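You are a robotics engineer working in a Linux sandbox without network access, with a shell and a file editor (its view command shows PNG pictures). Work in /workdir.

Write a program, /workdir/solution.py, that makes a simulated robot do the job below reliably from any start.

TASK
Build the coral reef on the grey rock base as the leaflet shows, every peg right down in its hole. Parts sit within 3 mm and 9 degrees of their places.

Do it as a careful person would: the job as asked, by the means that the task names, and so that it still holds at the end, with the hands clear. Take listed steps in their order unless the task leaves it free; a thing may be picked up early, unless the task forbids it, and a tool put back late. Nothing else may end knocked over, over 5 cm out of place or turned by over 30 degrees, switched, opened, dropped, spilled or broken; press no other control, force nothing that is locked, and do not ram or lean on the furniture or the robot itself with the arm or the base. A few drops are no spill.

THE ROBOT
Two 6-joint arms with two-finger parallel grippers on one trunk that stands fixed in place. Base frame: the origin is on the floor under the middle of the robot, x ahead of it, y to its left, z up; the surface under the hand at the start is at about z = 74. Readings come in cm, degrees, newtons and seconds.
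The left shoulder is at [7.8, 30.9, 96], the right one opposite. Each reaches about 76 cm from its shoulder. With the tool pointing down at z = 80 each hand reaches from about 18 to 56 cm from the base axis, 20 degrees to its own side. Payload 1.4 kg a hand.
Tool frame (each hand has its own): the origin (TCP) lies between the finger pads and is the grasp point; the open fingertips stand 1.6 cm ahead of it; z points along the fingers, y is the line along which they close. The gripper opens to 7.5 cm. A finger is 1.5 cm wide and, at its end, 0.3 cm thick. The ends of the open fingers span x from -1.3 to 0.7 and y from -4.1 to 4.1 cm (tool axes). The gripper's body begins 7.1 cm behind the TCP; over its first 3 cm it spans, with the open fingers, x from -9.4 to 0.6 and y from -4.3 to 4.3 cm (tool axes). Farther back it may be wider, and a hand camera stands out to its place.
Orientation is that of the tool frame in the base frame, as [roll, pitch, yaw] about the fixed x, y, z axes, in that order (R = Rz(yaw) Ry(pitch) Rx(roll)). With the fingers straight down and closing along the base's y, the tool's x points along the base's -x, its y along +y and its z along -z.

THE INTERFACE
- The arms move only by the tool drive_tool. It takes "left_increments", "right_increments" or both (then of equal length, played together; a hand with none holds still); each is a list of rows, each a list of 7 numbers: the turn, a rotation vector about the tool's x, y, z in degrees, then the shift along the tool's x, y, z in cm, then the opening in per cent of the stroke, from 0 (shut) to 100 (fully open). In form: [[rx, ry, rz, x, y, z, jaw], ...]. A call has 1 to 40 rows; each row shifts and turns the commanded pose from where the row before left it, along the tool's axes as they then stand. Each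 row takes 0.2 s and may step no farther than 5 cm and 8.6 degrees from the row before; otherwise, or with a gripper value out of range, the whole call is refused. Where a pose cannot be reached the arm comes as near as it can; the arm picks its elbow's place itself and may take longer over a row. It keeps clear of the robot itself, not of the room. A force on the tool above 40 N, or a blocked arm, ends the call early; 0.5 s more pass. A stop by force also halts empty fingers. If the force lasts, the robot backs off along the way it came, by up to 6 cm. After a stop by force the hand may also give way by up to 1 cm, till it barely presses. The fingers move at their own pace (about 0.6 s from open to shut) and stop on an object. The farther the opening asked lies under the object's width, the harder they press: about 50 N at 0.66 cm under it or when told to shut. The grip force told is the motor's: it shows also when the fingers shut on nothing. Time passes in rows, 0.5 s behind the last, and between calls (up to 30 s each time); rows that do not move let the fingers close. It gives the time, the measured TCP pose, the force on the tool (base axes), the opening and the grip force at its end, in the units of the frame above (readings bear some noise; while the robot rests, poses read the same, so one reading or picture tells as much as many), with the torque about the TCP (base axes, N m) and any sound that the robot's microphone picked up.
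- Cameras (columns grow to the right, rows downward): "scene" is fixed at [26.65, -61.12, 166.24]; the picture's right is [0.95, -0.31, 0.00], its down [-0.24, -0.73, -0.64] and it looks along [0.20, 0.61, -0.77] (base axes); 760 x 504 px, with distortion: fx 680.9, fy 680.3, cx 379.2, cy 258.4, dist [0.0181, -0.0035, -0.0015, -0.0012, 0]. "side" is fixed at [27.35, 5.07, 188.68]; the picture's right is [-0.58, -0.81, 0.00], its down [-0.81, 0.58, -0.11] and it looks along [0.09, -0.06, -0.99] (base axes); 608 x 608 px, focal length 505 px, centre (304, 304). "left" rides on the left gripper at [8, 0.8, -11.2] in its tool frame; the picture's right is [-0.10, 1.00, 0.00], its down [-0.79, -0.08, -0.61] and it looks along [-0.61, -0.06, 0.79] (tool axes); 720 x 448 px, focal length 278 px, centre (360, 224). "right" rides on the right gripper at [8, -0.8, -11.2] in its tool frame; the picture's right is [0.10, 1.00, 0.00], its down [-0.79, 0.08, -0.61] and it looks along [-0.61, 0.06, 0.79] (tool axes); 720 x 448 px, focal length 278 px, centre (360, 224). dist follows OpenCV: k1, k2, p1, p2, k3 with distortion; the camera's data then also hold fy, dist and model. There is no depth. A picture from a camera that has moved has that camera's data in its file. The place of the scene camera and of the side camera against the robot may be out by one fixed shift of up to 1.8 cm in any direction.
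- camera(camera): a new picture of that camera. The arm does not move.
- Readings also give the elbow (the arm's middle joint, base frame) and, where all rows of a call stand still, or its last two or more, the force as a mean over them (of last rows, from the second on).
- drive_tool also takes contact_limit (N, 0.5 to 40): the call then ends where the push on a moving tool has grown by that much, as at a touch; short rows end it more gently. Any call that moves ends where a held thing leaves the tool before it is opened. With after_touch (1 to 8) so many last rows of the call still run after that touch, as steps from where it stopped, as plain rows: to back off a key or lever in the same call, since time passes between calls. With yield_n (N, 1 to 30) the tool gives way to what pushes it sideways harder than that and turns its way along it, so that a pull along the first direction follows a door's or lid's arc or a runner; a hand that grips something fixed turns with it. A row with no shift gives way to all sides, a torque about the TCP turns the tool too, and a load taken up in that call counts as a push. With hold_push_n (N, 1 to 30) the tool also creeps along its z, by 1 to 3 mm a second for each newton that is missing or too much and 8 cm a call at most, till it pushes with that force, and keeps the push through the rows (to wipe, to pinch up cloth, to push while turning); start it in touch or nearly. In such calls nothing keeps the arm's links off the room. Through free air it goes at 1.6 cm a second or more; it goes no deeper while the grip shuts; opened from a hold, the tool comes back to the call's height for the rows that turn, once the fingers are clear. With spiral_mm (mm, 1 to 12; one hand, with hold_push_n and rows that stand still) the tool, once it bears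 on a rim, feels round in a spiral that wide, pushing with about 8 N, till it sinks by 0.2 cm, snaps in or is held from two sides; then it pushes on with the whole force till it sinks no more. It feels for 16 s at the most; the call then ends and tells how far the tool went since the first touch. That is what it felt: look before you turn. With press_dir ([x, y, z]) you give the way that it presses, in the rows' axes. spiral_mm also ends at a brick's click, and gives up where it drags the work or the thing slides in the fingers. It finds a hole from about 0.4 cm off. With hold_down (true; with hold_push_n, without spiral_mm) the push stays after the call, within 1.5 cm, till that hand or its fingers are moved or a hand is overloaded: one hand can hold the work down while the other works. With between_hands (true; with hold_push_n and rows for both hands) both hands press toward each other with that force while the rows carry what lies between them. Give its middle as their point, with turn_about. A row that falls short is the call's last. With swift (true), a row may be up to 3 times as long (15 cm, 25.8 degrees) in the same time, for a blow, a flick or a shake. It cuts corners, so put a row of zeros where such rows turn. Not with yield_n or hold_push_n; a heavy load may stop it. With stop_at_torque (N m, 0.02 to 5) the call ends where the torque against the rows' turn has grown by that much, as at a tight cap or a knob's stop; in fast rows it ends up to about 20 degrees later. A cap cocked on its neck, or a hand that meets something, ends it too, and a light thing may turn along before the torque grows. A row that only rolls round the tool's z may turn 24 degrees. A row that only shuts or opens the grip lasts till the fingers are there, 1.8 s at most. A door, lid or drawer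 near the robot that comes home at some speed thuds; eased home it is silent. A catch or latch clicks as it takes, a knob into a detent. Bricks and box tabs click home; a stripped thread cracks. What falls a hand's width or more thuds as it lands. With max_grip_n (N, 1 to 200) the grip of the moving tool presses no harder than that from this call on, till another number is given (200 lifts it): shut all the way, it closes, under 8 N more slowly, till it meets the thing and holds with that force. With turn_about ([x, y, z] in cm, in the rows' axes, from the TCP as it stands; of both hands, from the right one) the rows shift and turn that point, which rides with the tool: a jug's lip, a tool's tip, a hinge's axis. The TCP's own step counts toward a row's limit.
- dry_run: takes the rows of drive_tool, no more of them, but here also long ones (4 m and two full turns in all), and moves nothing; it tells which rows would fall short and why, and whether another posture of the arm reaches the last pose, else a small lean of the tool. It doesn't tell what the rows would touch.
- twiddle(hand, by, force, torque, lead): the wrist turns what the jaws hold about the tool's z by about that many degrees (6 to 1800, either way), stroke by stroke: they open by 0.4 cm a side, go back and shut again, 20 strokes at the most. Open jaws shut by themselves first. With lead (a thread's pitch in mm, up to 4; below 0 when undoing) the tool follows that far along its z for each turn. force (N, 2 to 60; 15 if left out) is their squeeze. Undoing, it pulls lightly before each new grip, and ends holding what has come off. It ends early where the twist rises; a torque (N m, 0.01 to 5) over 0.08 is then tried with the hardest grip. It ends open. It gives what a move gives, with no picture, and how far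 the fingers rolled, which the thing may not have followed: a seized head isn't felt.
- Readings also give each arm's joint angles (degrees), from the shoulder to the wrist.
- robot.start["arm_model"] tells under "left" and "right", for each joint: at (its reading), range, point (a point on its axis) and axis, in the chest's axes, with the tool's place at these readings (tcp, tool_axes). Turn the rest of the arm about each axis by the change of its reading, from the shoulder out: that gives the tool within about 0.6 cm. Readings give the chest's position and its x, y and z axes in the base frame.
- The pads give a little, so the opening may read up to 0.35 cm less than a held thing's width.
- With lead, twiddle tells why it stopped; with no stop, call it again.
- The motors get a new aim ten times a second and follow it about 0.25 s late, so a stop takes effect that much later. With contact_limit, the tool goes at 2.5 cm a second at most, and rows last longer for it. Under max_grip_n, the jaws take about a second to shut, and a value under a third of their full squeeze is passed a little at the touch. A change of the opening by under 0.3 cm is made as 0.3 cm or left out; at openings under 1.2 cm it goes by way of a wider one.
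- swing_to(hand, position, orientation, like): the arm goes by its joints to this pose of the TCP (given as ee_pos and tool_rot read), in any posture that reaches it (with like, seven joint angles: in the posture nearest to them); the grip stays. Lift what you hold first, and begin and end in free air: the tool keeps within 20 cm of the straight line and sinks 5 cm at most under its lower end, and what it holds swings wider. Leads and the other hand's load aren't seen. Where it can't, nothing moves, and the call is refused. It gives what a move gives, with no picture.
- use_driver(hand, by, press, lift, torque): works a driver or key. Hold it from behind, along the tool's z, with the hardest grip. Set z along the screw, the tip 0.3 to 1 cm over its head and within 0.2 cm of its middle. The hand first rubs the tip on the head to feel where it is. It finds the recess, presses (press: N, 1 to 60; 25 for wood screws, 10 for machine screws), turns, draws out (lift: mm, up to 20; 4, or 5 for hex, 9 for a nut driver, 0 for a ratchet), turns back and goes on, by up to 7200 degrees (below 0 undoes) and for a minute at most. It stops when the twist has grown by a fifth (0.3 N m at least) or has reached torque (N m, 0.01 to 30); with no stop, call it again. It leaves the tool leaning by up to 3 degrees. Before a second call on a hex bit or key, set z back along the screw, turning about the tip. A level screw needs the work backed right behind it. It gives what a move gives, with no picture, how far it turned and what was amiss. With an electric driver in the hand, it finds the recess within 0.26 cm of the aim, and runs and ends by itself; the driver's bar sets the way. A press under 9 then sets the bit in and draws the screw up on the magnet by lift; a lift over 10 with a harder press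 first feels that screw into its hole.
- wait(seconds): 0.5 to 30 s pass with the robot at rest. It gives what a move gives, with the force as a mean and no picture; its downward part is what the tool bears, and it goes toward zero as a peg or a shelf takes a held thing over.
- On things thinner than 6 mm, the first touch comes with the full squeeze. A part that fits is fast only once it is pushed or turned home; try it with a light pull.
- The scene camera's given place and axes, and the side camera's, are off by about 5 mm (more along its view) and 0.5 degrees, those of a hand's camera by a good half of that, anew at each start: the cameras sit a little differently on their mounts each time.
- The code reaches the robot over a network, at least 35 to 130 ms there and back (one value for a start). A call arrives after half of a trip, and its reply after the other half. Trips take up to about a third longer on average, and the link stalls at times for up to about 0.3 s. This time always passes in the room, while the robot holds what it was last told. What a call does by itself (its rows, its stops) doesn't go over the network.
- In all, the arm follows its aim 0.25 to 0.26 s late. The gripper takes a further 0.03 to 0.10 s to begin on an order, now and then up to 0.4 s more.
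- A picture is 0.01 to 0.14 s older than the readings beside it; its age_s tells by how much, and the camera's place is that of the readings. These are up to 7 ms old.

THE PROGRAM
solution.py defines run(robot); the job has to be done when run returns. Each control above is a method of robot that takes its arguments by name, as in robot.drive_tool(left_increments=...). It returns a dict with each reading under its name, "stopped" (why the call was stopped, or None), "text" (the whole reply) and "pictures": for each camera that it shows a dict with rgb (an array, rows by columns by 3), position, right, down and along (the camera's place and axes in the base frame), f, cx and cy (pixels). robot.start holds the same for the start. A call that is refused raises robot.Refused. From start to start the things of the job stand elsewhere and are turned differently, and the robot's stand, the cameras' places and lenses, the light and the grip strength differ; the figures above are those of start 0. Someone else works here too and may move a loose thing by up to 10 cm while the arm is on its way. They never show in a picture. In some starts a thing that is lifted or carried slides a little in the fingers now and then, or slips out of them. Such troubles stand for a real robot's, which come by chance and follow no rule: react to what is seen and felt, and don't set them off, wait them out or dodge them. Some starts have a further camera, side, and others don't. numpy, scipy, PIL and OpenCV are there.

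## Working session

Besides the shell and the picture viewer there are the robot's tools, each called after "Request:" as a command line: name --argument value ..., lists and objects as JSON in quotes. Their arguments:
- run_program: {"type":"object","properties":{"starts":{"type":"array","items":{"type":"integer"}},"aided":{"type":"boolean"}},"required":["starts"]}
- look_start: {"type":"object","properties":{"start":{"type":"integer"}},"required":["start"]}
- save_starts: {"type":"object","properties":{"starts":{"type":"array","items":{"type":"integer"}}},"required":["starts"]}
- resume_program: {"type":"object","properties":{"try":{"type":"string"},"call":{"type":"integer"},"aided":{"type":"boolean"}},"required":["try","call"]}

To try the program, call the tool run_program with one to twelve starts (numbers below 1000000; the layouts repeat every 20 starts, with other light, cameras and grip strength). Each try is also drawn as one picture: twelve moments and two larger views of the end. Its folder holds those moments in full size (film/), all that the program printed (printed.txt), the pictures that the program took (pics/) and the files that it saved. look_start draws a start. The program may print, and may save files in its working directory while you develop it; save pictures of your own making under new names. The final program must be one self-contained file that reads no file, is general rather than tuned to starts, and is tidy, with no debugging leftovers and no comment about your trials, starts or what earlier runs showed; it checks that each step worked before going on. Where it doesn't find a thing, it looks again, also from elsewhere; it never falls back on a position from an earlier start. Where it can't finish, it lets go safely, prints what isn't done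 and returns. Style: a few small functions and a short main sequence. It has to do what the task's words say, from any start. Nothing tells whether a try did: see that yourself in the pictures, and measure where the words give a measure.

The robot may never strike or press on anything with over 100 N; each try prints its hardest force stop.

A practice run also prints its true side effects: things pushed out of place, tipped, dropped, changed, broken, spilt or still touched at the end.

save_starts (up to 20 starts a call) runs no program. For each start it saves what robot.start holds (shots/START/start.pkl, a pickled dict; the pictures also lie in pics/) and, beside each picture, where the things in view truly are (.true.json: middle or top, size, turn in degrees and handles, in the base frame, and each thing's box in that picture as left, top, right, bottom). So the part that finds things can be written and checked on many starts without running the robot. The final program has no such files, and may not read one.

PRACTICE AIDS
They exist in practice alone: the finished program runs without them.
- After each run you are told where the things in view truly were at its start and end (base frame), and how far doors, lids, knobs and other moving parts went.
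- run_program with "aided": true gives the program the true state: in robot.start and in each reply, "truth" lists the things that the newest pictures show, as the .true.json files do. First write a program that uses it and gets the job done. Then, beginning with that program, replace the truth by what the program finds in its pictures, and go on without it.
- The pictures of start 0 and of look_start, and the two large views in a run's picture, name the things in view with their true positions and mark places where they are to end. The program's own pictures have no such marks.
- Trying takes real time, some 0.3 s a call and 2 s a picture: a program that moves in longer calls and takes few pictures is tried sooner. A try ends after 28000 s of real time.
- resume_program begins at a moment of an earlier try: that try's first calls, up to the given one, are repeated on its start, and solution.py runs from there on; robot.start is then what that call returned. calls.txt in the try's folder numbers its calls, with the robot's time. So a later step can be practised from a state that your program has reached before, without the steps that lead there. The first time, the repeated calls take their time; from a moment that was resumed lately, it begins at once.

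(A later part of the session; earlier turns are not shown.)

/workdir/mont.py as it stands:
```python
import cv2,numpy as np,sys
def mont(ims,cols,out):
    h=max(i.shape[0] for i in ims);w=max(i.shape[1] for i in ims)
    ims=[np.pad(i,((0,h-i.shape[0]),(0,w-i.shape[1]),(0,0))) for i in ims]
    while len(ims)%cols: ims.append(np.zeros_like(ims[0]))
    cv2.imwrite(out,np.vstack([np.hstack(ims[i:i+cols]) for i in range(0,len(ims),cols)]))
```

View /workdir/v/b.png

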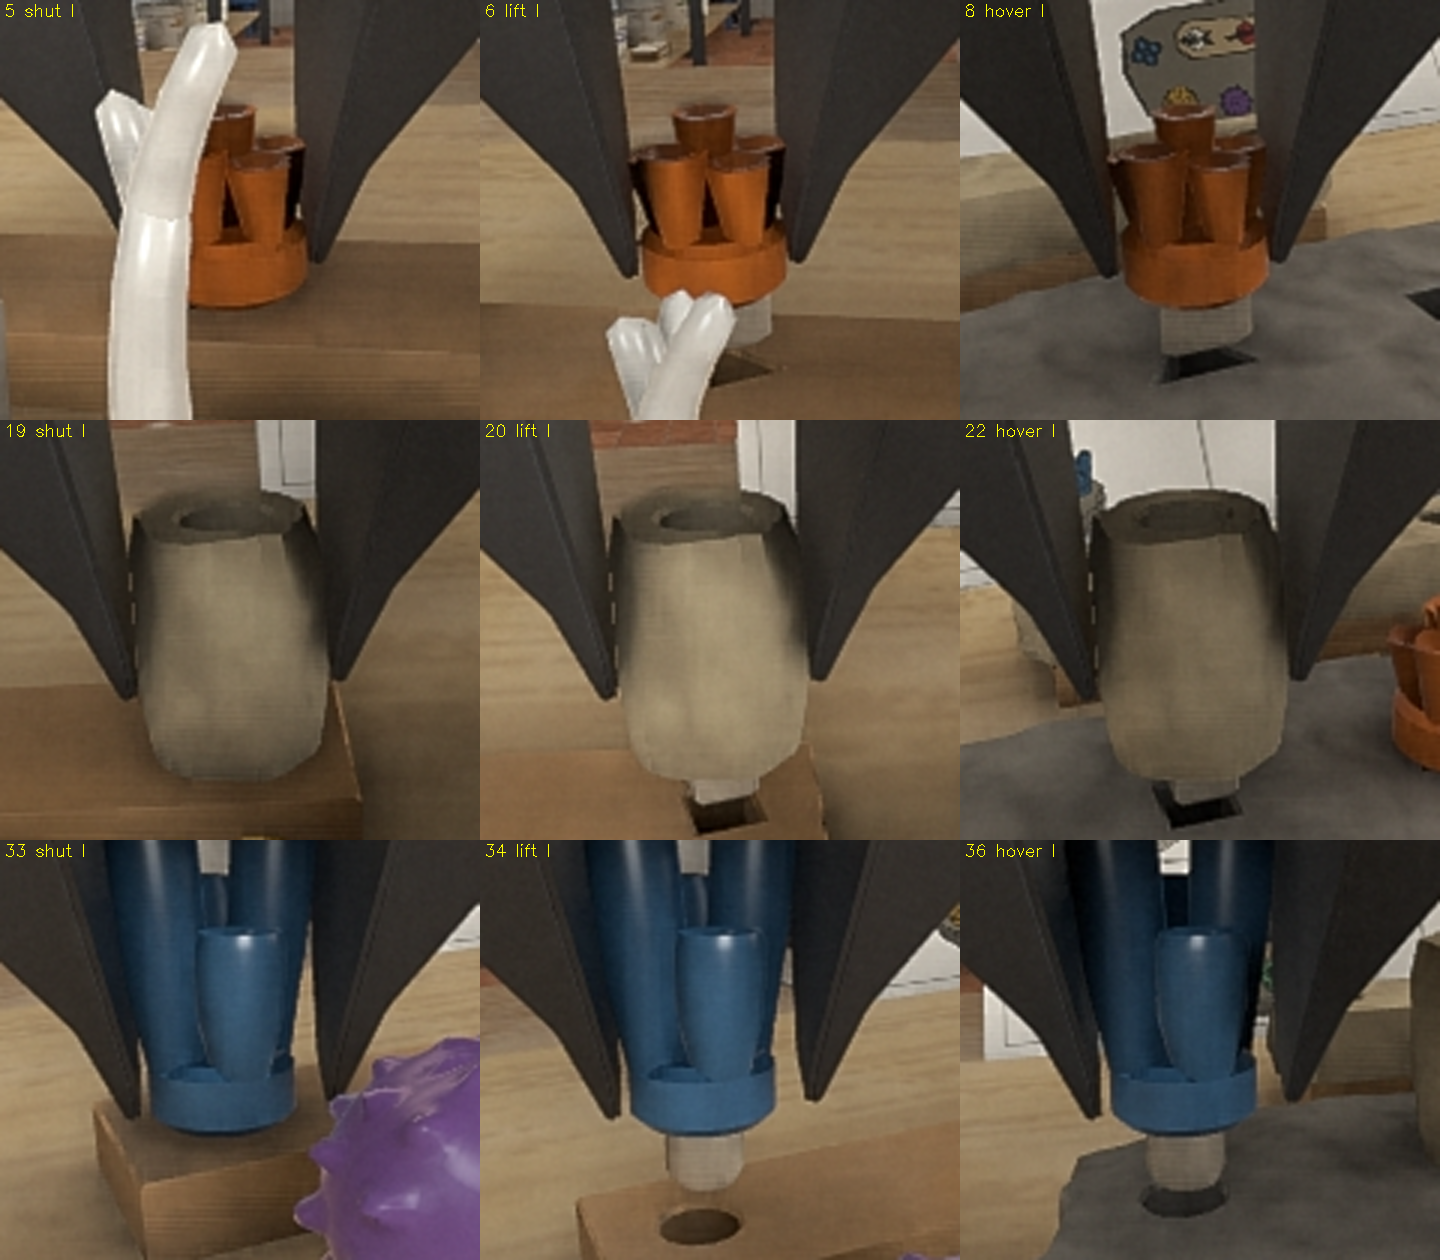

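View /workdir/v/a.png

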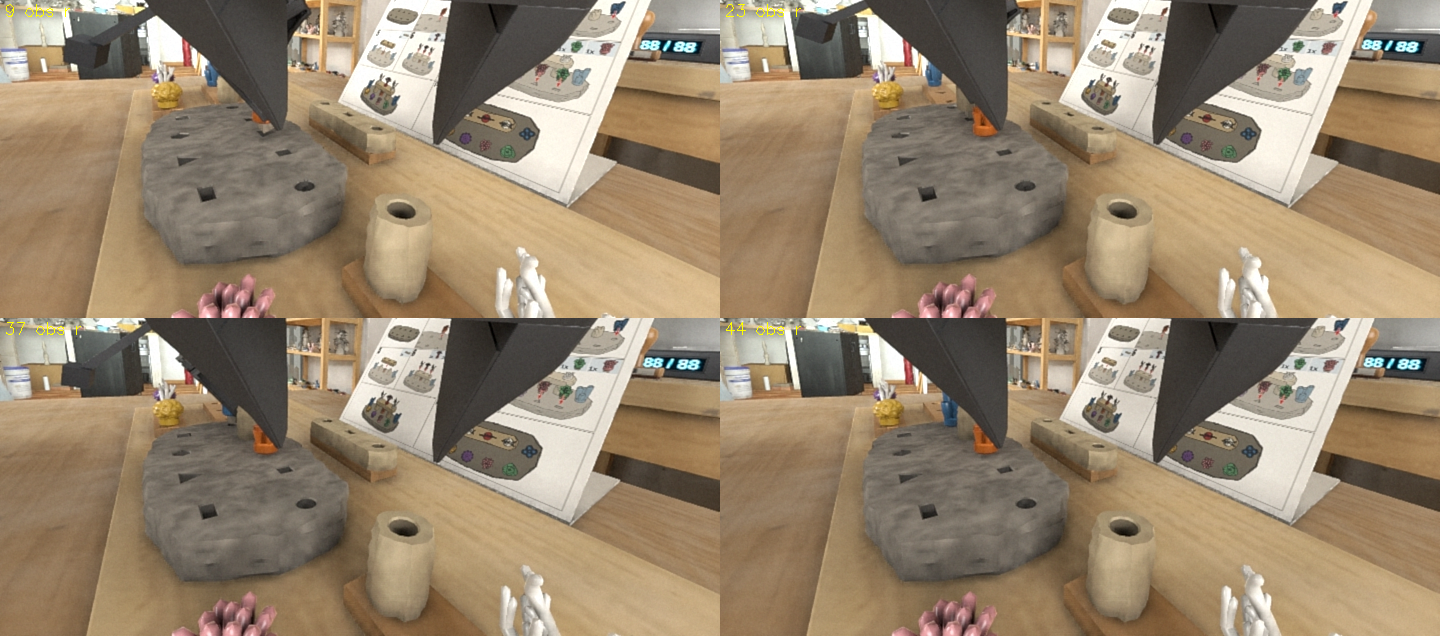

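```bash
cd /workdir && ls && wc -l src/* && cat src/a_geom.py src/b_vision.py
```

```text
ba1.pkl
ba1.py
dbg.py
exp1.py
exp2.py
exp3.py
exp4.py
explib.py
fing.py
fing2.py
geo.py
kin.py
mk.sh
mont.py
off.py
pics
runs
shots
show.py
solution.py
src
start0
t1.py
t2.py
t3.py
t4.py
t5.py
t6.py
t7.py
t8.py
t9.py
tab.py
v
   63 src/a_geom.py
  137 src/b_vision.py
  129 src/c_kit.py
  159 src/d_arm.py
  488 total
import cv2
import numpy as np
from scipy.spatial.transform import Rotation

UP = np.array([0.0, 0.0, 1.0])


# ---------------------------------------------------------------- poses (cm, 4 x 4 matrices)

def turn(vector):
    return Rotation.from_rotvec(vector).as_matrix()


def turn_vector(matrix):
    return Rotation.from_matrix(matrix[:3, :3]).as_rotvec()


def pose(place=(0, 0, 0), axes=np.eye(3)):
    matrix = np.eye(4)
    matrix[:3, :3], matrix[:3, 3] = axes, place
    return matrix


def flat(x, y, z=0.0, yaw=0.0):
    return pose((x, y, z), turn(np.radians(yaw) * UP))


def inverse(matrix):
    return pose(-matrix[:3, :3].T @ matrix[:3, 3], matrix[:3, :3].T)


def carry(matrix, points):
    return np.asarray(points, float) @ matrix[:3, :3].T + matrix[:3, 3]


def nudged(matrix, step):
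    """The pose turned about its own origin by step[:3] and shifted by step[3:], in the outer axes."""
    return pose(matrix[:3, 3] + step[3:], turn(step[:3]) @ matrix[:3, :3])


def step_to(start, end):
    return np.r_[turn_vector(end[:3, :3] @ start[:3, :3].T), end[:3, 3] - start[:3, 3]]


def raised(matrix, height):
    return pose((0, 0, height)) @ matrix


def tool_axes(heading, tilt, side=0.0):
    """Fingers down, tilted towards a heading, then rolled about the tool's x."""
    heading, tilt, side = np.radians([heading, tilt, side])
    return turn([0, 0, heading]) @ turn([0, np.pi - tilt, 0]) @ turn([side, 0, 0])


def spread(degrees, cm):
    """Covariance of a step (turn, shift) with these standard deviations."""
    return np.diag(np.r_[np.radians(degrees) * np.ones(3), cm * np.ones(3)] ** 2)


def unit(vectors):
    return vectors / np.maximum(np.linalg.norm(vectors, axis=-1, keepdims=True), 1e-9)


# ---------------------------------------------------------------- fitting outlines to pictures
# An outline is an array with one row a point: place (3), outward direction (3), direction along
# the edge (3) and the mix of log red, green and blue that rises outward across the edge (3).

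class View:
    """A picture with its camera."""

    def __init__(self, picture):
        self.rgb = picture["rgb"]
        self.log = np.log(self.rgb.astype(np.float32) + 20)
        axes = np.array([picture["right"], picture["down"], picture["along"]]).T
        self.pose = pose(picture["position"], Rotation.from_matrix(axes).as_matrix())
        self.focal = np.array([picture["f"], picture.get("fy", picture["f"])])
        self.centre = np.array([picture["cx"], picture["cy"]]) - 0.5
        self.k1 = picture.get("dist", [0])[0]
        self.clear = np.ones(self.rgb.shape[:2], np.uint8)
        self.slopes = {}

    def pixels(self, points):
        local = carry(inverse(self.pose), points)
        ray = local[..., :2] / np.maximum(local[..., 2:], 0.5)
        return ray * (1 + self.k1 * (ray ** 2).sum(-1, keepdims=True)) * self.focal + self.centre

    def on_level(self, pixels, height):
        ray = (np.asarray(pixels, float) - self.centre) / self.focal
        ray = ray / (1 + self.k1 * (ray ** 2).sum(-1, keepdims=True))
        ray = np.c_[ray, np.ones(len(ray))] @ self.pose[:3, :3].T
        return self.pose[:3, 3] + ray * (height - self.pose[2, 3]) / np.minimum(ray[:, 2:], -0.01)

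    def shows(self, points):
        at = np.rint(self.pixels(points)).astype(int)
        size = np.array(self.clear.shape[::-1])
        inside = ((at > 3) & (at < size - 4)).all(1) & (carry(inverse(self.pose), points)[:, 2] > 2)
        at = np.clip(at, 0, size - 1)
        return inside & (self.clear[at[:, 1], at[:, 0]] > 0)

    def slope(self, blur):
        if blur not in self.slopes:
            soft = cv2.GaussianBlur(self.log, (0, 0), blur)
            self.slopes[blur] = [g * np.float32(2.5 * blur) for g in np.gradient(soft, axis=(1, 0))]
        return self.slopes[blur]

    def trace(self, edges, about):
        """Pixels of an outline, their normals, and how they move when the outline is nudged about a point."""
        points = edges[:, :3]
        at = self.pixels(points)
        rate = np.stack([(self.pixels(points + 0.01 * axis) - at) / 0.01 for axis in np.eye(3)], -1)
        normal = unit(np.einsum("nij,nj->ni", rate, edges[:, 6:9]))[:, ::-1] * [1, -1]
        normal *= np.sign(np.einsum("ni,nij,nj->n", normal, rate, edges[:, 3:6]))[:, None]
        return at, normal, np.concatenate([np.cross((points - about)[:, None], rate), rate], -1)

    def find_edges(self, at, normal, mix, reach):
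        """How far along each normal the edge lies, and how strong it is."""
        steps = np.arange(-reach - 1, reach + 1.1, 0.5)
        line = at[:, None] + normal[:, None] * steps[:, None]
        across = (normal[:, ::-1] * [1, -1])[:, None]
        level = np.einsum("nsc,nc->ns", sum(sample(self.log, line + k * across) for k in (-1, 0, 1)) / 3, mix)
        rise, steps = level[:, 2:] - level[:, :-2], steps[1:-1]
        best = (rise * np.exp(-0.5 * (steps / (reach + 0.5)) ** 2))[:, 1:-1].argmax(1) + 1
        before, peak, after = (rise[np.arange(len(at)), best + k] for k in (-1, 0, 1))
        finer = np.clip(0.5 * (before - after) / np.minimum(before - 2 * peak + after, -1e-9), -1, 1)
        return steps[best] + 0.5 * finer, peak * (peak >= before) * (peak >= after)


def sample(image, pixels):
    return cv2.remap(image, pixels.astype(np.float32), None, cv2.INTER_LINEAR, borderMode=cv2.BORDER_REPLICATE)


def moved(matrix, edges):
    axes = matrix[:3, :3].T
    return np.c_[carry(matrix, edges[:, :3]), edges[:, 3:6] @ axes, edges[:, 6:9] @ axes, edges[:, 9:]]


def outline(points, outward, along, mix):
    points = np.asarray(points, float)
    return np.hstack([points] + [np.broadcast_to(part, points.shape) for part in (outward, along, mix)])


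def line(start, end, outward, mix, count):
    start, end = np.array(start, float), np.array(end, float)
    share = (np.arange(count)[:, None] + 1) / (count + 1)
    return outline(start + share * (end - start), outward, unit(end - start), mix)


def rough_step(sights, about, cover):
    """The nudge, out of many drawn from its covariance, that lays the outlines best on edges."""
    traces = []
    for view, edges in sights:
        edges = edges[::1 + len(edges) // 160]
        traces.append((view, edges[:, 9:], *view.trace(edges, about)))
    scatter = max(np.median(np.einsum("nij,jk,nik->n", rate, cover, rate)) for *_, rate in traces) ** 0.5
    root, rng = np.linalg.cholesky(cover), np.random.default_rng(0)
    draws = 1.3 * rng.normal(size=(int(np.clip(150 * scatter ** 2, 1500, 16000)), 6))
    for blur in (3.0, 2.0, 1.4, 1.0):
        score = -0.6 * (draws ** 2).sum(1)
        for view, mix, at, normal, rate in traces:
            where = at + (draws @ root.T @ rate.reshape(-1, 6).T).reshape(len(draws), -1, 2)
            rise = sum(np.einsum("dnc,nc->dn", sample(slope, where), (mix * normal[:, [k]]).astype(np.float32))
                       for k, slope in enumerate(view.slope(blur)))
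            score += np.tanh(np.maximum(rise, -0.05) / 0.4).sum(1)
        best = draws[np.argsort(-score)[:40]]
        draws = np.vstack([best, np.repeat(best, 30, 0) + rng.normal(size=(1200, 6)) * min(0.5, 0.7 * blur / scatter)])
    return root @ best[0]


def fit(views, edges_in, guess, cover, rough=True):
    """Fits a thing's pose to pictures; edges_in(view, pose) gives the outline that a view should show.

    Returns the pose, its covariance, the number of outline points found and their share of all.
    """
    found, left, hits, total = guess, cover, 0, 0
    for reach in (None, 3, 2, 2, 1.5)[not rough:]:
        sights = [(view, edges) for view in views if len(edges := edges_in(view, found))]
        if not sights:
            return guess, cover, 0, 0.0
        if reach is None:
            found = nudged(found, rough_step(sights, found[:3, 3], cover))
            continue
        rows, gaps, strong = [], [], []
        for view, edges in sights:
            at, normal, rate = view.trace(edges, found[:3, 3])
            gap, strength = view.find_edges(at, normal, edges[:, 9:], reach)
            rows.append(np.einsum("ni,nij->nj", normal, rate))
            gaps.append(gap)
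            strong.append(np.clip((strength - 0.03) / 0.15, 0, 1))
        rows, gaps, strong = np.vstack(rows), np.concatenate(gaps), np.concatenate(strong)
        step, prior = np.zeros(6), np.linalg.inv(cover)
        for _ in range(4):
            miss = gaps - rows @ step
            weight = strong / (1 + (miss / (0.4 * reach)) ** 2) ** 2 / 0.8 ** 2
            left = np.linalg.inv(prior + rows.T * weight @ rows)
            step = left @ (rows.T * weight @ gaps + prior @ step_to(found, guess))
        found = nudged(found, step)
        hits, total = int(((abs(miss) < 0.9) & (strong > 0)).sum()), len(gaps)
    return found, left, hits, hits / total
```

```bash
cd /workdir && cat src/c_kit.py src/d_arm.py
```

```text
# ---------------------------------------------------------------- the kit
# Board and base have their origin under the base's middle, with x towards the leaflet and z from the floor.
# A part has its origin where its peg begins.

BOARD_TOP, RACK_TOP, BASE_TOP = 75.2, 76.6, 78.0
PILLAR, LEDGE, PEG, COLLAR, CHAMFER = 4.2, 2.2, 1.2, 1.3, 0.1
HOLES = {"round": [0.73] * 16, "square": [0.63] * 4, "triangle": [0.52] * 3, "hexagon": [0.70] * 6,
         "slot": [0.425, 0.95] * 2}
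LEDGE_HOLES = [("hexagon", 6.0), ("slot", 0.0), ("hexagon", -6.0)]
DARK, RACK_WOOD = np.full(3, 1 / 3), np.array([-2.5, 1.0, 1.5])

# kind: peg, height, radius
KINDS = {
    "cup coral": ("triangle", 3.2, 1.4), "rock pillar": ("square", PILLAR, 1.8), "tube sponge": ("round", 6.0, 1.8),
    "rock ledge": ("round", LEDGE, 2.2), "sea fan": ("slot", 6.2, 2.4), "staghorn coral": ("hexagon", 6.2, 1.8),
    "sea urchin": ("hexagon", 3.4, 1.9), "brain coral": ("square", 3.9, 1.9), "plate coral": ("slot", 4.0, 1.9),
    "sea anemone": ("triangle", 3.7, 1.8),
}
# In the leaflet's order: kind, seat in the racks (x, y, turn), place on the base (x, y, height over it)
LEAFLET = [
    ("cup coral", (3.7, 27.5, 30), (3.2, 0, 0)),
    ("rock pillar", (3.7, 20.5, 15), (3.2, 5.5, 0)),
    ("rock pillar", (3.7, -20.5, -30), (3.2, -5.5, 0)),
    ("tube sponge", (3.7, 34.5, -15), (2.4, 11.8, 0)),
    ("tube sponge", (3.7, -34.5, 0), (2.4, -11.8, 0)),
    ("rock ledge", (14.2, 0, 0), (3.2, 0, PILLAR)),
    ("sea fan", (-4.8, -27.5, 10), (3.2, 0, PILLAR + LEDGE)),
    ("staghorn coral", (-4.8, 27.5, 25), (3.2, 6.0, PILLAR + LEDGE)),
    ("staghorn coral", (3.7, -27.5, 15), (3.2, -6.0, PILLAR + LEDGE)),
    ("sea urchin", (-4.8, 34.5, -20), (-4.5, 3.1, 0)),
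    ("brain coral", (-4.8, 20.5, 0), (-3.8, 9.3, 0)),
    ("sea anemone", (-4.8, -20.5, -25), (-4.5, -3.1, 0)),
    ("plate coral", (-4.8, -34.5, 20), (-3.8, -9.3, 0)),
]


def polygon(shape, inset=0.0):
    """Corners of a hole's or peg's section, counter-clockwise."""
    sides = np.array(HOLES[shape]) - inset
    angle = np.pi + 2 * np.pi * np.arange(len(sides)) / len(sides)
    normals = np.c_[np.cos(angle), np.sin(angle)]
    return np.array([np.linalg.solve(normals[[i - 1, i]], sides[[i - 1, i]]) for i in range(len(sides))])


def rim(shape, height, mix, inset=0.0):
    corners = np.c_[polygon(shape, inset), np.full(len(HOLES[shape]), height)]
    return np.vstack([line(a, b, unit(np.cross(b - a, UP)), mix, max(1, 20 // len(corners)))
                      for a, b in zip(corners, np.roll(corners, -1, 0))])


def hole_edges(shape, place, eye):
    """The dark opening ends at the chamfer's lower edge, or at its upper edge where that hides it."""
    edges = moved(place, rim(shape, -CHAMFER, DARK))
    up, outward = place[:3, 2], edges[:, 3:6]
    hidden = ((eye - edges[:, :3]) * (up - outward)).sum(1) < 0
    edges[hidden, :3] += CHAMFER * (outward[hidden] + up)
    return edges


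def rack_edges(place, length, eye):
    edges = []
    for outward, half, other, count in (((1, 0, 0), 2.1, length / 2, 16), ((0, 1, 0), length / 2, 2.1, 4)):
        for normal in (np.array(outward), -np.array(outward)):
            facing = (carry(inverse(place), eye) - half * normal) @ normal > 0
            middle, span = half * normal + UP * (BOARD_TOP if facing else RACK_TOP), other * np.cross(UP, normal)
            edges.append(line(middle - span, middle + span, normal, RACK_WOOD, count))
    return moved(place, np.vstack(edges))


def unhidden(edges, view, balls):
    """Those points of an outline that the view shows and that no ball (x, y, z, radius) covers."""
    edges = edges[view.shows(edges[:, :3])]
    if not len(balls) or not len(edges):
        return edges
    sight, to_ball = edges[:, :3] - view.pose[:3, 3], balls[:, :3] - view.pose[:3, 3]
    along = np.clip(sight @ to_ball.T / (sight ** 2).sum(1)[:, None], 0, 1)
    return edges[(np.linalg.norm(along[..., None] * sight[:, None] - to_ball, axis=2) > balls[:, 3]).all(1)]


class Part:
    def __init__(self, kind, seat, goal):
        self.kind = kind
        self.peg, self.height, self.radius = KINDS[kind]
        self.seat, self.goal = flat(*seat[:2], RACK_TOP, seat[2]), flat(*goal[:2], BASE_TOP + goal[2])
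        self.state = "rack"
        self.pegs = [flat(0, 5.5), flat(0, -5.5)] if kind == "rock ledge" else [np.eye(4)]
        self.sockets = {"rock ledge": [(shape, flat(0, y, LEDGE)) for shape, y in LEDGE_HOLES],
                        "rock pillar": [("round", flat(0, 0, PILLAR))]}.get(kind, [])

    def balls(self, place):
        if self.kind == "rock ledge":
            balls = np.array([(x, y, 1.0, 1.2) for x in (-1.1, 1.1) for y in np.linspace(-7, 7, 9)])
        else:
            balls = np.array([(0, 0, z, self.radius) for z in np.arange(self.height - 1.3, 0.4, -1.0)])
        return np.c_[carry(place, balls[:, :3]), balls[:, 3]]


class Kit:
    """Where the board, the base and the parts are."""

    def __init__(self, board):
        self.board, self.base = board, board.copy()
        self.parts = [Part(*row) for row in LEAFLET]

    def standing(self):
        return [(part, self.board @ part.seat if part.state == "rack" else self.base @ part.goal)
                for part in self.parts if part.state in ("rack", "built")]

    def balls(self, without=None):
        return np.vstack([part.balls(place) for part, place in self.standing() if part is not without])

    def open_holes(self):
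        """Shape, place and owner of every hole that has no peg in it."""
        holes = [(part.peg, self.base @ part.goal, None) for part in self.parts if part.goal[2, 3] == BASE_TOP]
        holes += [(part.peg, self.board @ part.seat @ peg, None) for part in self.parts for peg in part.pegs]
        holes += [(shape, place @ socket, part) for part, place in self.standing() for shape, socket in part.sockets]
        pegs = np.array([(place @ peg)[:3, 3] for part, place in self.standing() for peg in part.pegs])
        return [hole for hole in holes if np.linalg.norm(pegs - hole[1][:3, 3], axis=1).min() > 1]

    def edges(self, view):
        eye, balls = view.pose[:3, 3], self.balls()
        edges = [unhidden(rack_edges(self.board @ flat(x, y), 17.9, eye), view, balls)
                 for x in (3.7, -4.8) for y in (27.5, -27.5)]
        for shape, place, owner in self.open_holes():
            if unit(eye - place[:3, 3])[2] > 0.2:
                edges.append(unhidden(hole_edges(shape, place, eye), view, self.balls(owner) if owner else balls))
        return np.vstack(edges)


# ---------------------------------------------------------------- the arms

JOINTS = [0, 1, 3, 4, 5, 6]
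FINGER = np.array([(1.05, 5.32, -4.47), (1.01, 4.23, -1.76), (1.01, 3.74, 0.91),
                   (1.18, 3.57, 1.06), (-0.34, 3.53, 0.65), (-3.74, 3.69, -3.42)])
# What the readings miss: joint offsets, play, sag under the hand's weight, a shift of the whole arm
ERROR_SIZES = np.r_[np.radians([1.0, 1.5, 1.5, 2.0, 1.2, 1.0]), np.radians([0.12, 0.06, 0.06, 0.2, 0.3, 0.3]),
                    np.radians([0, 0.02, 0.03, 0.06, 0.06, 0.05]), 0.8, 0.8, 0.4]


def finger_edges(width=7.5):
    outward = [(0, 1, 0), (0, 1, 0), (1, 0, 1), (0, -1, 0), (0, -1, 0)]
    corners = FINGER - (0, 3.75 - width / 2, 0)
    edges = np.vstack([line(a, b, way, (0.6, 0.4, 0), count)
                       for a, b, way, count in zip(corners, corners[1:], outward, (8, 8, 0, 4, 10))])
    return np.vstack([edges, moved(np.diag([1.0, -1, 1, 1]), edges)])


class Chain:
    """An arm's joints as the robot describes them."""

    def __init__(self, start, hand):
        model, chest = start["arm_model"][hand], np.array(start["chest position"])
        self.rest, self.limits = (np.radians(model[key])[JOINTS] for key in ("at", "range"))
        self.points, self.axes = np.array(model["point"])[JOINTS] + chest, unit(np.array(model["axis"])[JOINTS])
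        self.tool = pose(model["tcp"] + chest, Rotation.from_matrix(np.transpose(model["tool_axes"])).as_matrix())

    def forward(self, angles):
        """The tool's pose, and a point on and the direction of each joint's axis."""
        link, points, axes = np.eye(4), [], []
        for point, axis, spin in zip(self.points, self.axes, turn(self.axes * (angles - self.rest)[:, None])):
            points.append(carry(link, point))
            axes.append(link[:3, :3] @ axis)
            link = link @ pose(point - spin @ point, spin)
        return link @ self.tool, np.array(points), np.array(axes)

    def solve(self, target, angles):
        """Joint angles for a pose, and how far they fall short of it."""
        weights = np.r_[10, 10, 10, 1, 1, 1]
        for _ in range(40):
            tool, points, axes = self.forward(angles)
            gap = weights * step_to(tool, target)
            if np.linalg.norm(gap) < 0.002:
                break
            rate = np.c_[10 * axes, np.cross(axes, tool[:3, 3] - points)].T
            step = rate.T @ np.linalg.solve(rate @ rate.T + 0.1 * np.eye(6), gap)
            angles = np.clip(angles + step * min(1, 0.25 / abs(step).max()), *self.limits.T)
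        return angles, np.linalg.norm(gap)

    def error(self, angles, errors):
        """What takes the tool from where it is read to where it is."""
        tool, points, axes = self.forward(angles)
        lever = (axes * np.cross(carry(tool, (-4.4, 0, -10)) - points, -UP)).sum(1)
        bent = self.forward(angles + errors[:6] + errors[6:12] + errors[12:18] * lever)[0]
        return pose(errors[18:]) @ bent @ inverse(tool)


class Arm:
    """One arm with its camera. Poses are true ones: the pictures teach it what its readings miss."""

    def __init__(self, robot, hand):
        self.robot, self.hand, self.reply = robot, hand, robot.start
        self.chain = Chain(robot.start, hand)
        self.errors, self.doubt = np.zeros(21), np.diag(ERROR_SIZES ** 2)
        self.aim, self.jaw, self.seen_at = self.read(), 100.0, self.angles()
        self.mount = inverse(self.read()) @ View(robot.start["pictures"][hand]).pose

    def value(self, name):
        return self.reply[f"{self.hand}_{name}"]

    def angles(self):
        return np.radians(self.value("joint angles"))[JOINTS]

    def read(self):
        return pose(self.value("ee_pos"), Rotation.from_euler("xyz", self.value("tool_rot"), degrees=True).as_matrix())

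    def tool(self, errors=None):
        return self.chain.error(self.angles(), self.errors if errors is None else errors) @ self.read()

    def find_fingers(self, view):
        """The open fingers in a picture tell how the camera sits on the hand."""
        view.pose = self.mount
        found, _, _, share = fit([view], lambda _, at: moved(at, finger_edges()), np.eye(4), spread(0.3, 0.25))
        if share > 0.6:
            self.mount = inverse(found) @ self.mount
        return share > 0.6

    def picture(self):
        view = View(self.robot.camera(camera=self.hand)["pictures"][self.hand])
        view.pose = self.mount
        finger = FINGER - (0, 3.75 - self.value("grip_width") / 2, 0)
        finger = np.vstack([finger, (-5.5, finger[-1, 1], -7), (1, finger[0, 1] + 1, -7)])
        body = [(1, -6, -6), (1, 6, -6), (-5.5, 6, -6), (-5.5, -6, -6), (1, -6, -10), (1, 6, -10)]
        for points in (finger, finger * (1, -1, 1), body):
            cv2.fillConvexPoly(view.clear, cv2.convexHull(view.pixels(points).astype(np.int32)), 0)
        view.clear = cv2.erode(view.clear, np.ones((9, 9), np.uint8))
        view.pose = self.tool() @ self.mount
        return view

    def locate(self, view, scenery):
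        """Corrects the view's and the arm's pose by the outlines that scenery(view) gives."""
        travel = abs(self.angles() - self.seen_at)
        keep = np.r_[np.ones(6), np.exp(-travel / 0.005 - 0.2), np.ones(9)]
        drift = np.r_[np.full(6, travel.sum() * 0.002 ** 2), np.zeros(15)]
        self.errors, self.seen_at = keep * self.errors, self.angles()
        self.doubt = np.outer(keep, keep) * self.doubt + np.diag((1 - keep ** 2) * ERROR_SIZES ** 2 + drift)
        tool = self.tool()
        rate = np.array([step_to(tool, self.tool(self.errors + 1e-5 * k)) / 1e-5 for k in np.eye(21)]).T
        cover = rate @ self.doubt @ rate.T + spread(0.03, 0.015)
        view.pose = tool @ self.mount
        edges, here = scenery(view), pose(tool[:3, 3])
        edges = moved(inverse(here), edges)
        found, left, hits, share = fit([view], lambda _, at: moved(at, edges), here, cover)
        if hits < 12 or share < 0.35:
            return False
        view.pose = here @ inverse(found) @ view.pose
        gain = self.doubt @ rate.T @ np.linalg.inv(cover)
        for _ in range(2):
            before = step_to(tool, self.tool())
            self.errors = self.errors + gain @ (step_to(tool, view.pose @ inverse(self.mount)) - step_to(tool, self.tool()))
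        self.doubt = self.doubt - gain @ (cover - left) @ gain.T
        self.last = dict(hits=hits, share=share, step=step_to(tool, self.tool()), sd=np.sqrt(np.diag(cover)), left=np.sqrt(np.diag(left)), edges=edges, here=here)
        return True

    def as_read(self, target):
        """The reading at which the tool truly has this pose."""
        angles, _ = self.chain.solve(inverse(self.chain.error(self.angles(), self.errors)) @ target, self.angles())
        return inverse(self.chain.error(angles, self.errors)) @ target

    def drive(self, aim, pace=3.0, rest=0, **options):
        """Takes the commanded pose straight to a new one; returns why the call was stopped, if it was."""
        shift, spin = aim[:3, 3] - self.aim[:3, 3], turn_vector(inverse(self.aim) @ aim)
        count = int(max(np.linalg.norm(shift), 25 * np.linalg.norm(spin)) / pace) + 1
        rows = [[*np.degrees(spin / count), *(shift / count @ self.aim[:3, :3] @ turn(spin * k / count)), self.jaw]
                for k in range(count)] + [[0, 0, 0, 0, 0, 0, self.jaw]] * rest
        for first in range(0, len(rows), 40):
            increments = {f"{self.hand}_increments": np.array(rows[first:first + 40], float).tolist()}
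            self.reply = self.robot.drive_tool(**increments, **options)
            if self.reply["stopped"]:
                break
        self.aim = self.read() if self.reply["stopped"] else aim
        return self.reply["stopped"]

    def move(self, target, **options):
        return self.drive(self.as_read(target), **options)

    def settle(self, target, within=0.06, tries=5):
        """Moves the command on until the soft joints have brought the tool to the pose."""
        for _ in range(tries):
            gap = step_to(self.tool(), target)
            if np.linalg.norm(gap[3:] * (1, 1, 0.6)) < within and np.linalg.norm(gap[:3]) < 0.012:
                return
            self.drive(nudged(self.aim, 0.8 * gap), pace=1.0)

    def grip(self, width, **options):
        self.jaw = float(np.clip(width / 7.5 * 100, 0, 100))
        return self.drive(self.aim, rest=2, **options)
```

```bash
cd /workdir && cat dbg.py exp4.py mk.sh off.py show.py; ls runs runs/* | head -60
```

```text
import pickle,time
np.set_printoptions(precision=2,suppress=True,linewidth=220)
LOG=[]
def deg(s): return np.r_[np.degrees(s[:3]),s[3:]]
def keep(tag,arm,view,**kw):
    LOG.append(dict(tag=tag,hand=arm.hand,rgb=view.rgb,pose=view.pose.copy(),clear=view.clear,tool=arm.tool(),read=arm.read(),aim=arm.aim.copy(),mount=arm.mount,q=arm.angles(),width=arm.value('grip_width'),force=arm.value('force'),time=arm.reply['time'],**kw))
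def save(): pickle.dump(LOG,open('log.pkl','wb'))
def truth(reply,kind,near):
    c=[t for t in reply.get('truth',[]) if t['name']==kind]
    if not c: return None
    t=min(c,key=lambda t:np.linalg.norm(np.array(t['centre'])-near[:3,3]));return t['centre'],t['yaw']+90,t['tilt'],t['foot_top_z']
def state(tag,arm,ref=None):
    print(tag,arm.hand[0],arm.reply['time'],'F',arm.value('force'),'w',arm.value('grip_width'),arm.value('gripper_force'),'aim-read',(arm.aim-arm.read())[:3,3],'' if ref is None else ('off',deg(step_to(ref,arm.tool()))),arm.reply['stopped'] or '')
def look(arm,kit,tag='',**kw):
    v=arm.picture();ok=arm.locate(v,kit.edges);z=arm.last
    print('  look',len(LOG),tag,arm.hand[0],ok,z['hits'],'%.2f'%z['share'],'innov',deg(z['step']))
    keep(tag,arm,v,states=[p.state for p in kit.parts],**kw);return v
def grasp_pose(heading,tilt,height,side=0):
    axes=tool_axes(heading,tilt,side)
    return pose(np.array([0,0,height])-axes@[0,0,1.0],axes)
def run(robot):
    kit=Kit(flat(50.8,13));L,R=Arm(robot,'left'),Arm(robot,'right')
    for a in(L,R): print(a.find_fingers(View(robot.start['pictures'][a.hand])))
    R.move(pose((47,-14,92),tool_axes(30,25)));look(R,kit)
    R.move(pose((52,-6,86),tool_axes(50,40)));look(R,kit)
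    L.move(pose((52,26,92),tool_axes(-10,20)));look(L,kit)
    for idx,g,w in((0,grasp_pose(-15,35,1.05),4.6),(1,grasp_pose(-10,30,1.8),5.4),(3,grasp_pose(0,40,1.05),4.8)):
        p=kit.parts[idx];T=kit.board@p.seat@g
        L.move(raised(T,10));L.grip(w)
        L.move(raised(T,2.5));look(L,kit,'pre')
        L.move(T,pace=1);L.settle(T);look(L,kit,'at');L.settle(T);state('at',L,T)
        L.grip(0);state('shut',L,T);look(L,kit,'shut');state('shut',L,T)
        held=inverse(L.tool())@kit.board@p.seat;p.state='held'
        L.drive(raised(L.aim,2.5),pace=.5);state('lift',L);look(L,kit,'lift',held=held)
        r=robot.camera(camera='left');est=L.tool()@held;print('truth',truth(r,p.kind,est),'est',carry(est,[0,0,(p.height-1.2)/2]),np.degrees(turn_vector(est)))
        L.drive(raised(L.aim,7))
        G=kit.base@p.goal@inverse(held)
        L.move(raised(G,9));L.move(raised(G,3));look(L,kit,'over',held=held)
        L.move(raised(G,1.7),pace=.5);L.settle(raised(G,1.6));look(L,kit,'hover',held=held);look(R,kit,'obs')
        r=robot.camera(camera='left');est=L.tool()@held;print('truth',truth(r,p.kind,est),'est',carry(est,[0,0,(p.height-1.2)/2]),np.degrees(turn_vector(est)))
        L.settle(raised(G,1.5));state('hover',L,G)
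        for k in range(9):
            gap=step_to(L.tool(),G)*[0,0,0,.5,.5,0];L.drive(nudged(L.aim,gap+[0,0,0,0,0,-.3]),pace=.2,rest=2);state('down',L,G)
            if k in(2,5,8):look(L,kit,'down',held=held);look(R,kit,'obs')
        L.grip(w);state('open',L,G);L.drive(raised(L.aim,10),pace=2);p.state='built';look(R,kit,'obs')
    save()
cat src/[a-d]_*.py dbg.py $1 > solution.py
import glob
exec(''.join(open(f).read() for f in sorted(glob.glob('src/[a-d]_*.py'))))
import pickle,time,types
from mont import mont
np.set_printoptions(precision=2,suppress=True,linewidth=220)
def deg(s): return np.r_[np.degrees(s[:3]),s[3:]]
def draw(v,edges,k=1,box=None):
    x0,y0,x1,y1=box or (0,0,v.rgb.shape[1],v.rgb.shape[0])
    im=cv2.resize(np.ascontiguousarray(v.rgb[y0:y1,x0:x1,::-1]),None,fx=k,fy=k,interpolation=cv2.INTER_CUBIC)
    for p in v.pixels(edges[:,:3]): cv2.circle(im,tuple(((p+.5-[x0,y0])*k*4).astype(int).tolist()),4,(0,255,0),-1,shift=2)
    return np.ascontiguousarray(im[::-1,::-1])
import sys,pickle,glob,cv2,numpy as np
from mont import mont
# show.py run cols zoom x0,y0,x1,y1 idx...
d=sorted(glob.glob(f'runs/{sys.argv[1]}*'))[-1];L=pickle.load(open(d+'/log.pkl','rb'))
k=float(sys.argv[3]);x0,y0,x1,y1=map(int,sys.argv[4].split(','));o=[]
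for i in sys.argv[5:]:
    l=L[int(i)];im=cv2.resize(np.ascontiguousarray(l['rgb'][::-1,::-1,::-1][y0:y1,x0:x1]),None,fx=k,fy=k,interpolation=cv2.INTER_CUBIC)
    cv2.putText(im,f"{i} {l['tag']} {l['hand'][0]}",(4,16),0,.55,(0,255,255),1);o.append(im)
mont(o,int(sys.argv[2]),'v/a.png')
runs:
002_start1
003_start13
004_start13
005_start13
006_start13

runs/002_start1:
pics

runs/003_start13:
calls.txt
film
film.png
log.pkl
pics
printed.txt
solution.py

runs/004_start13:
calls.txt
film
film.png
log.pkl
pics
printed.txt
solution.py

runs/005_start13:
calls.txt
film
film.png
log.pkl
pics
printed.txt
solution.py

runs/006_start13:
calls.txt
film
film.png
log.pkl
pics
printed.txt
solution.py
```

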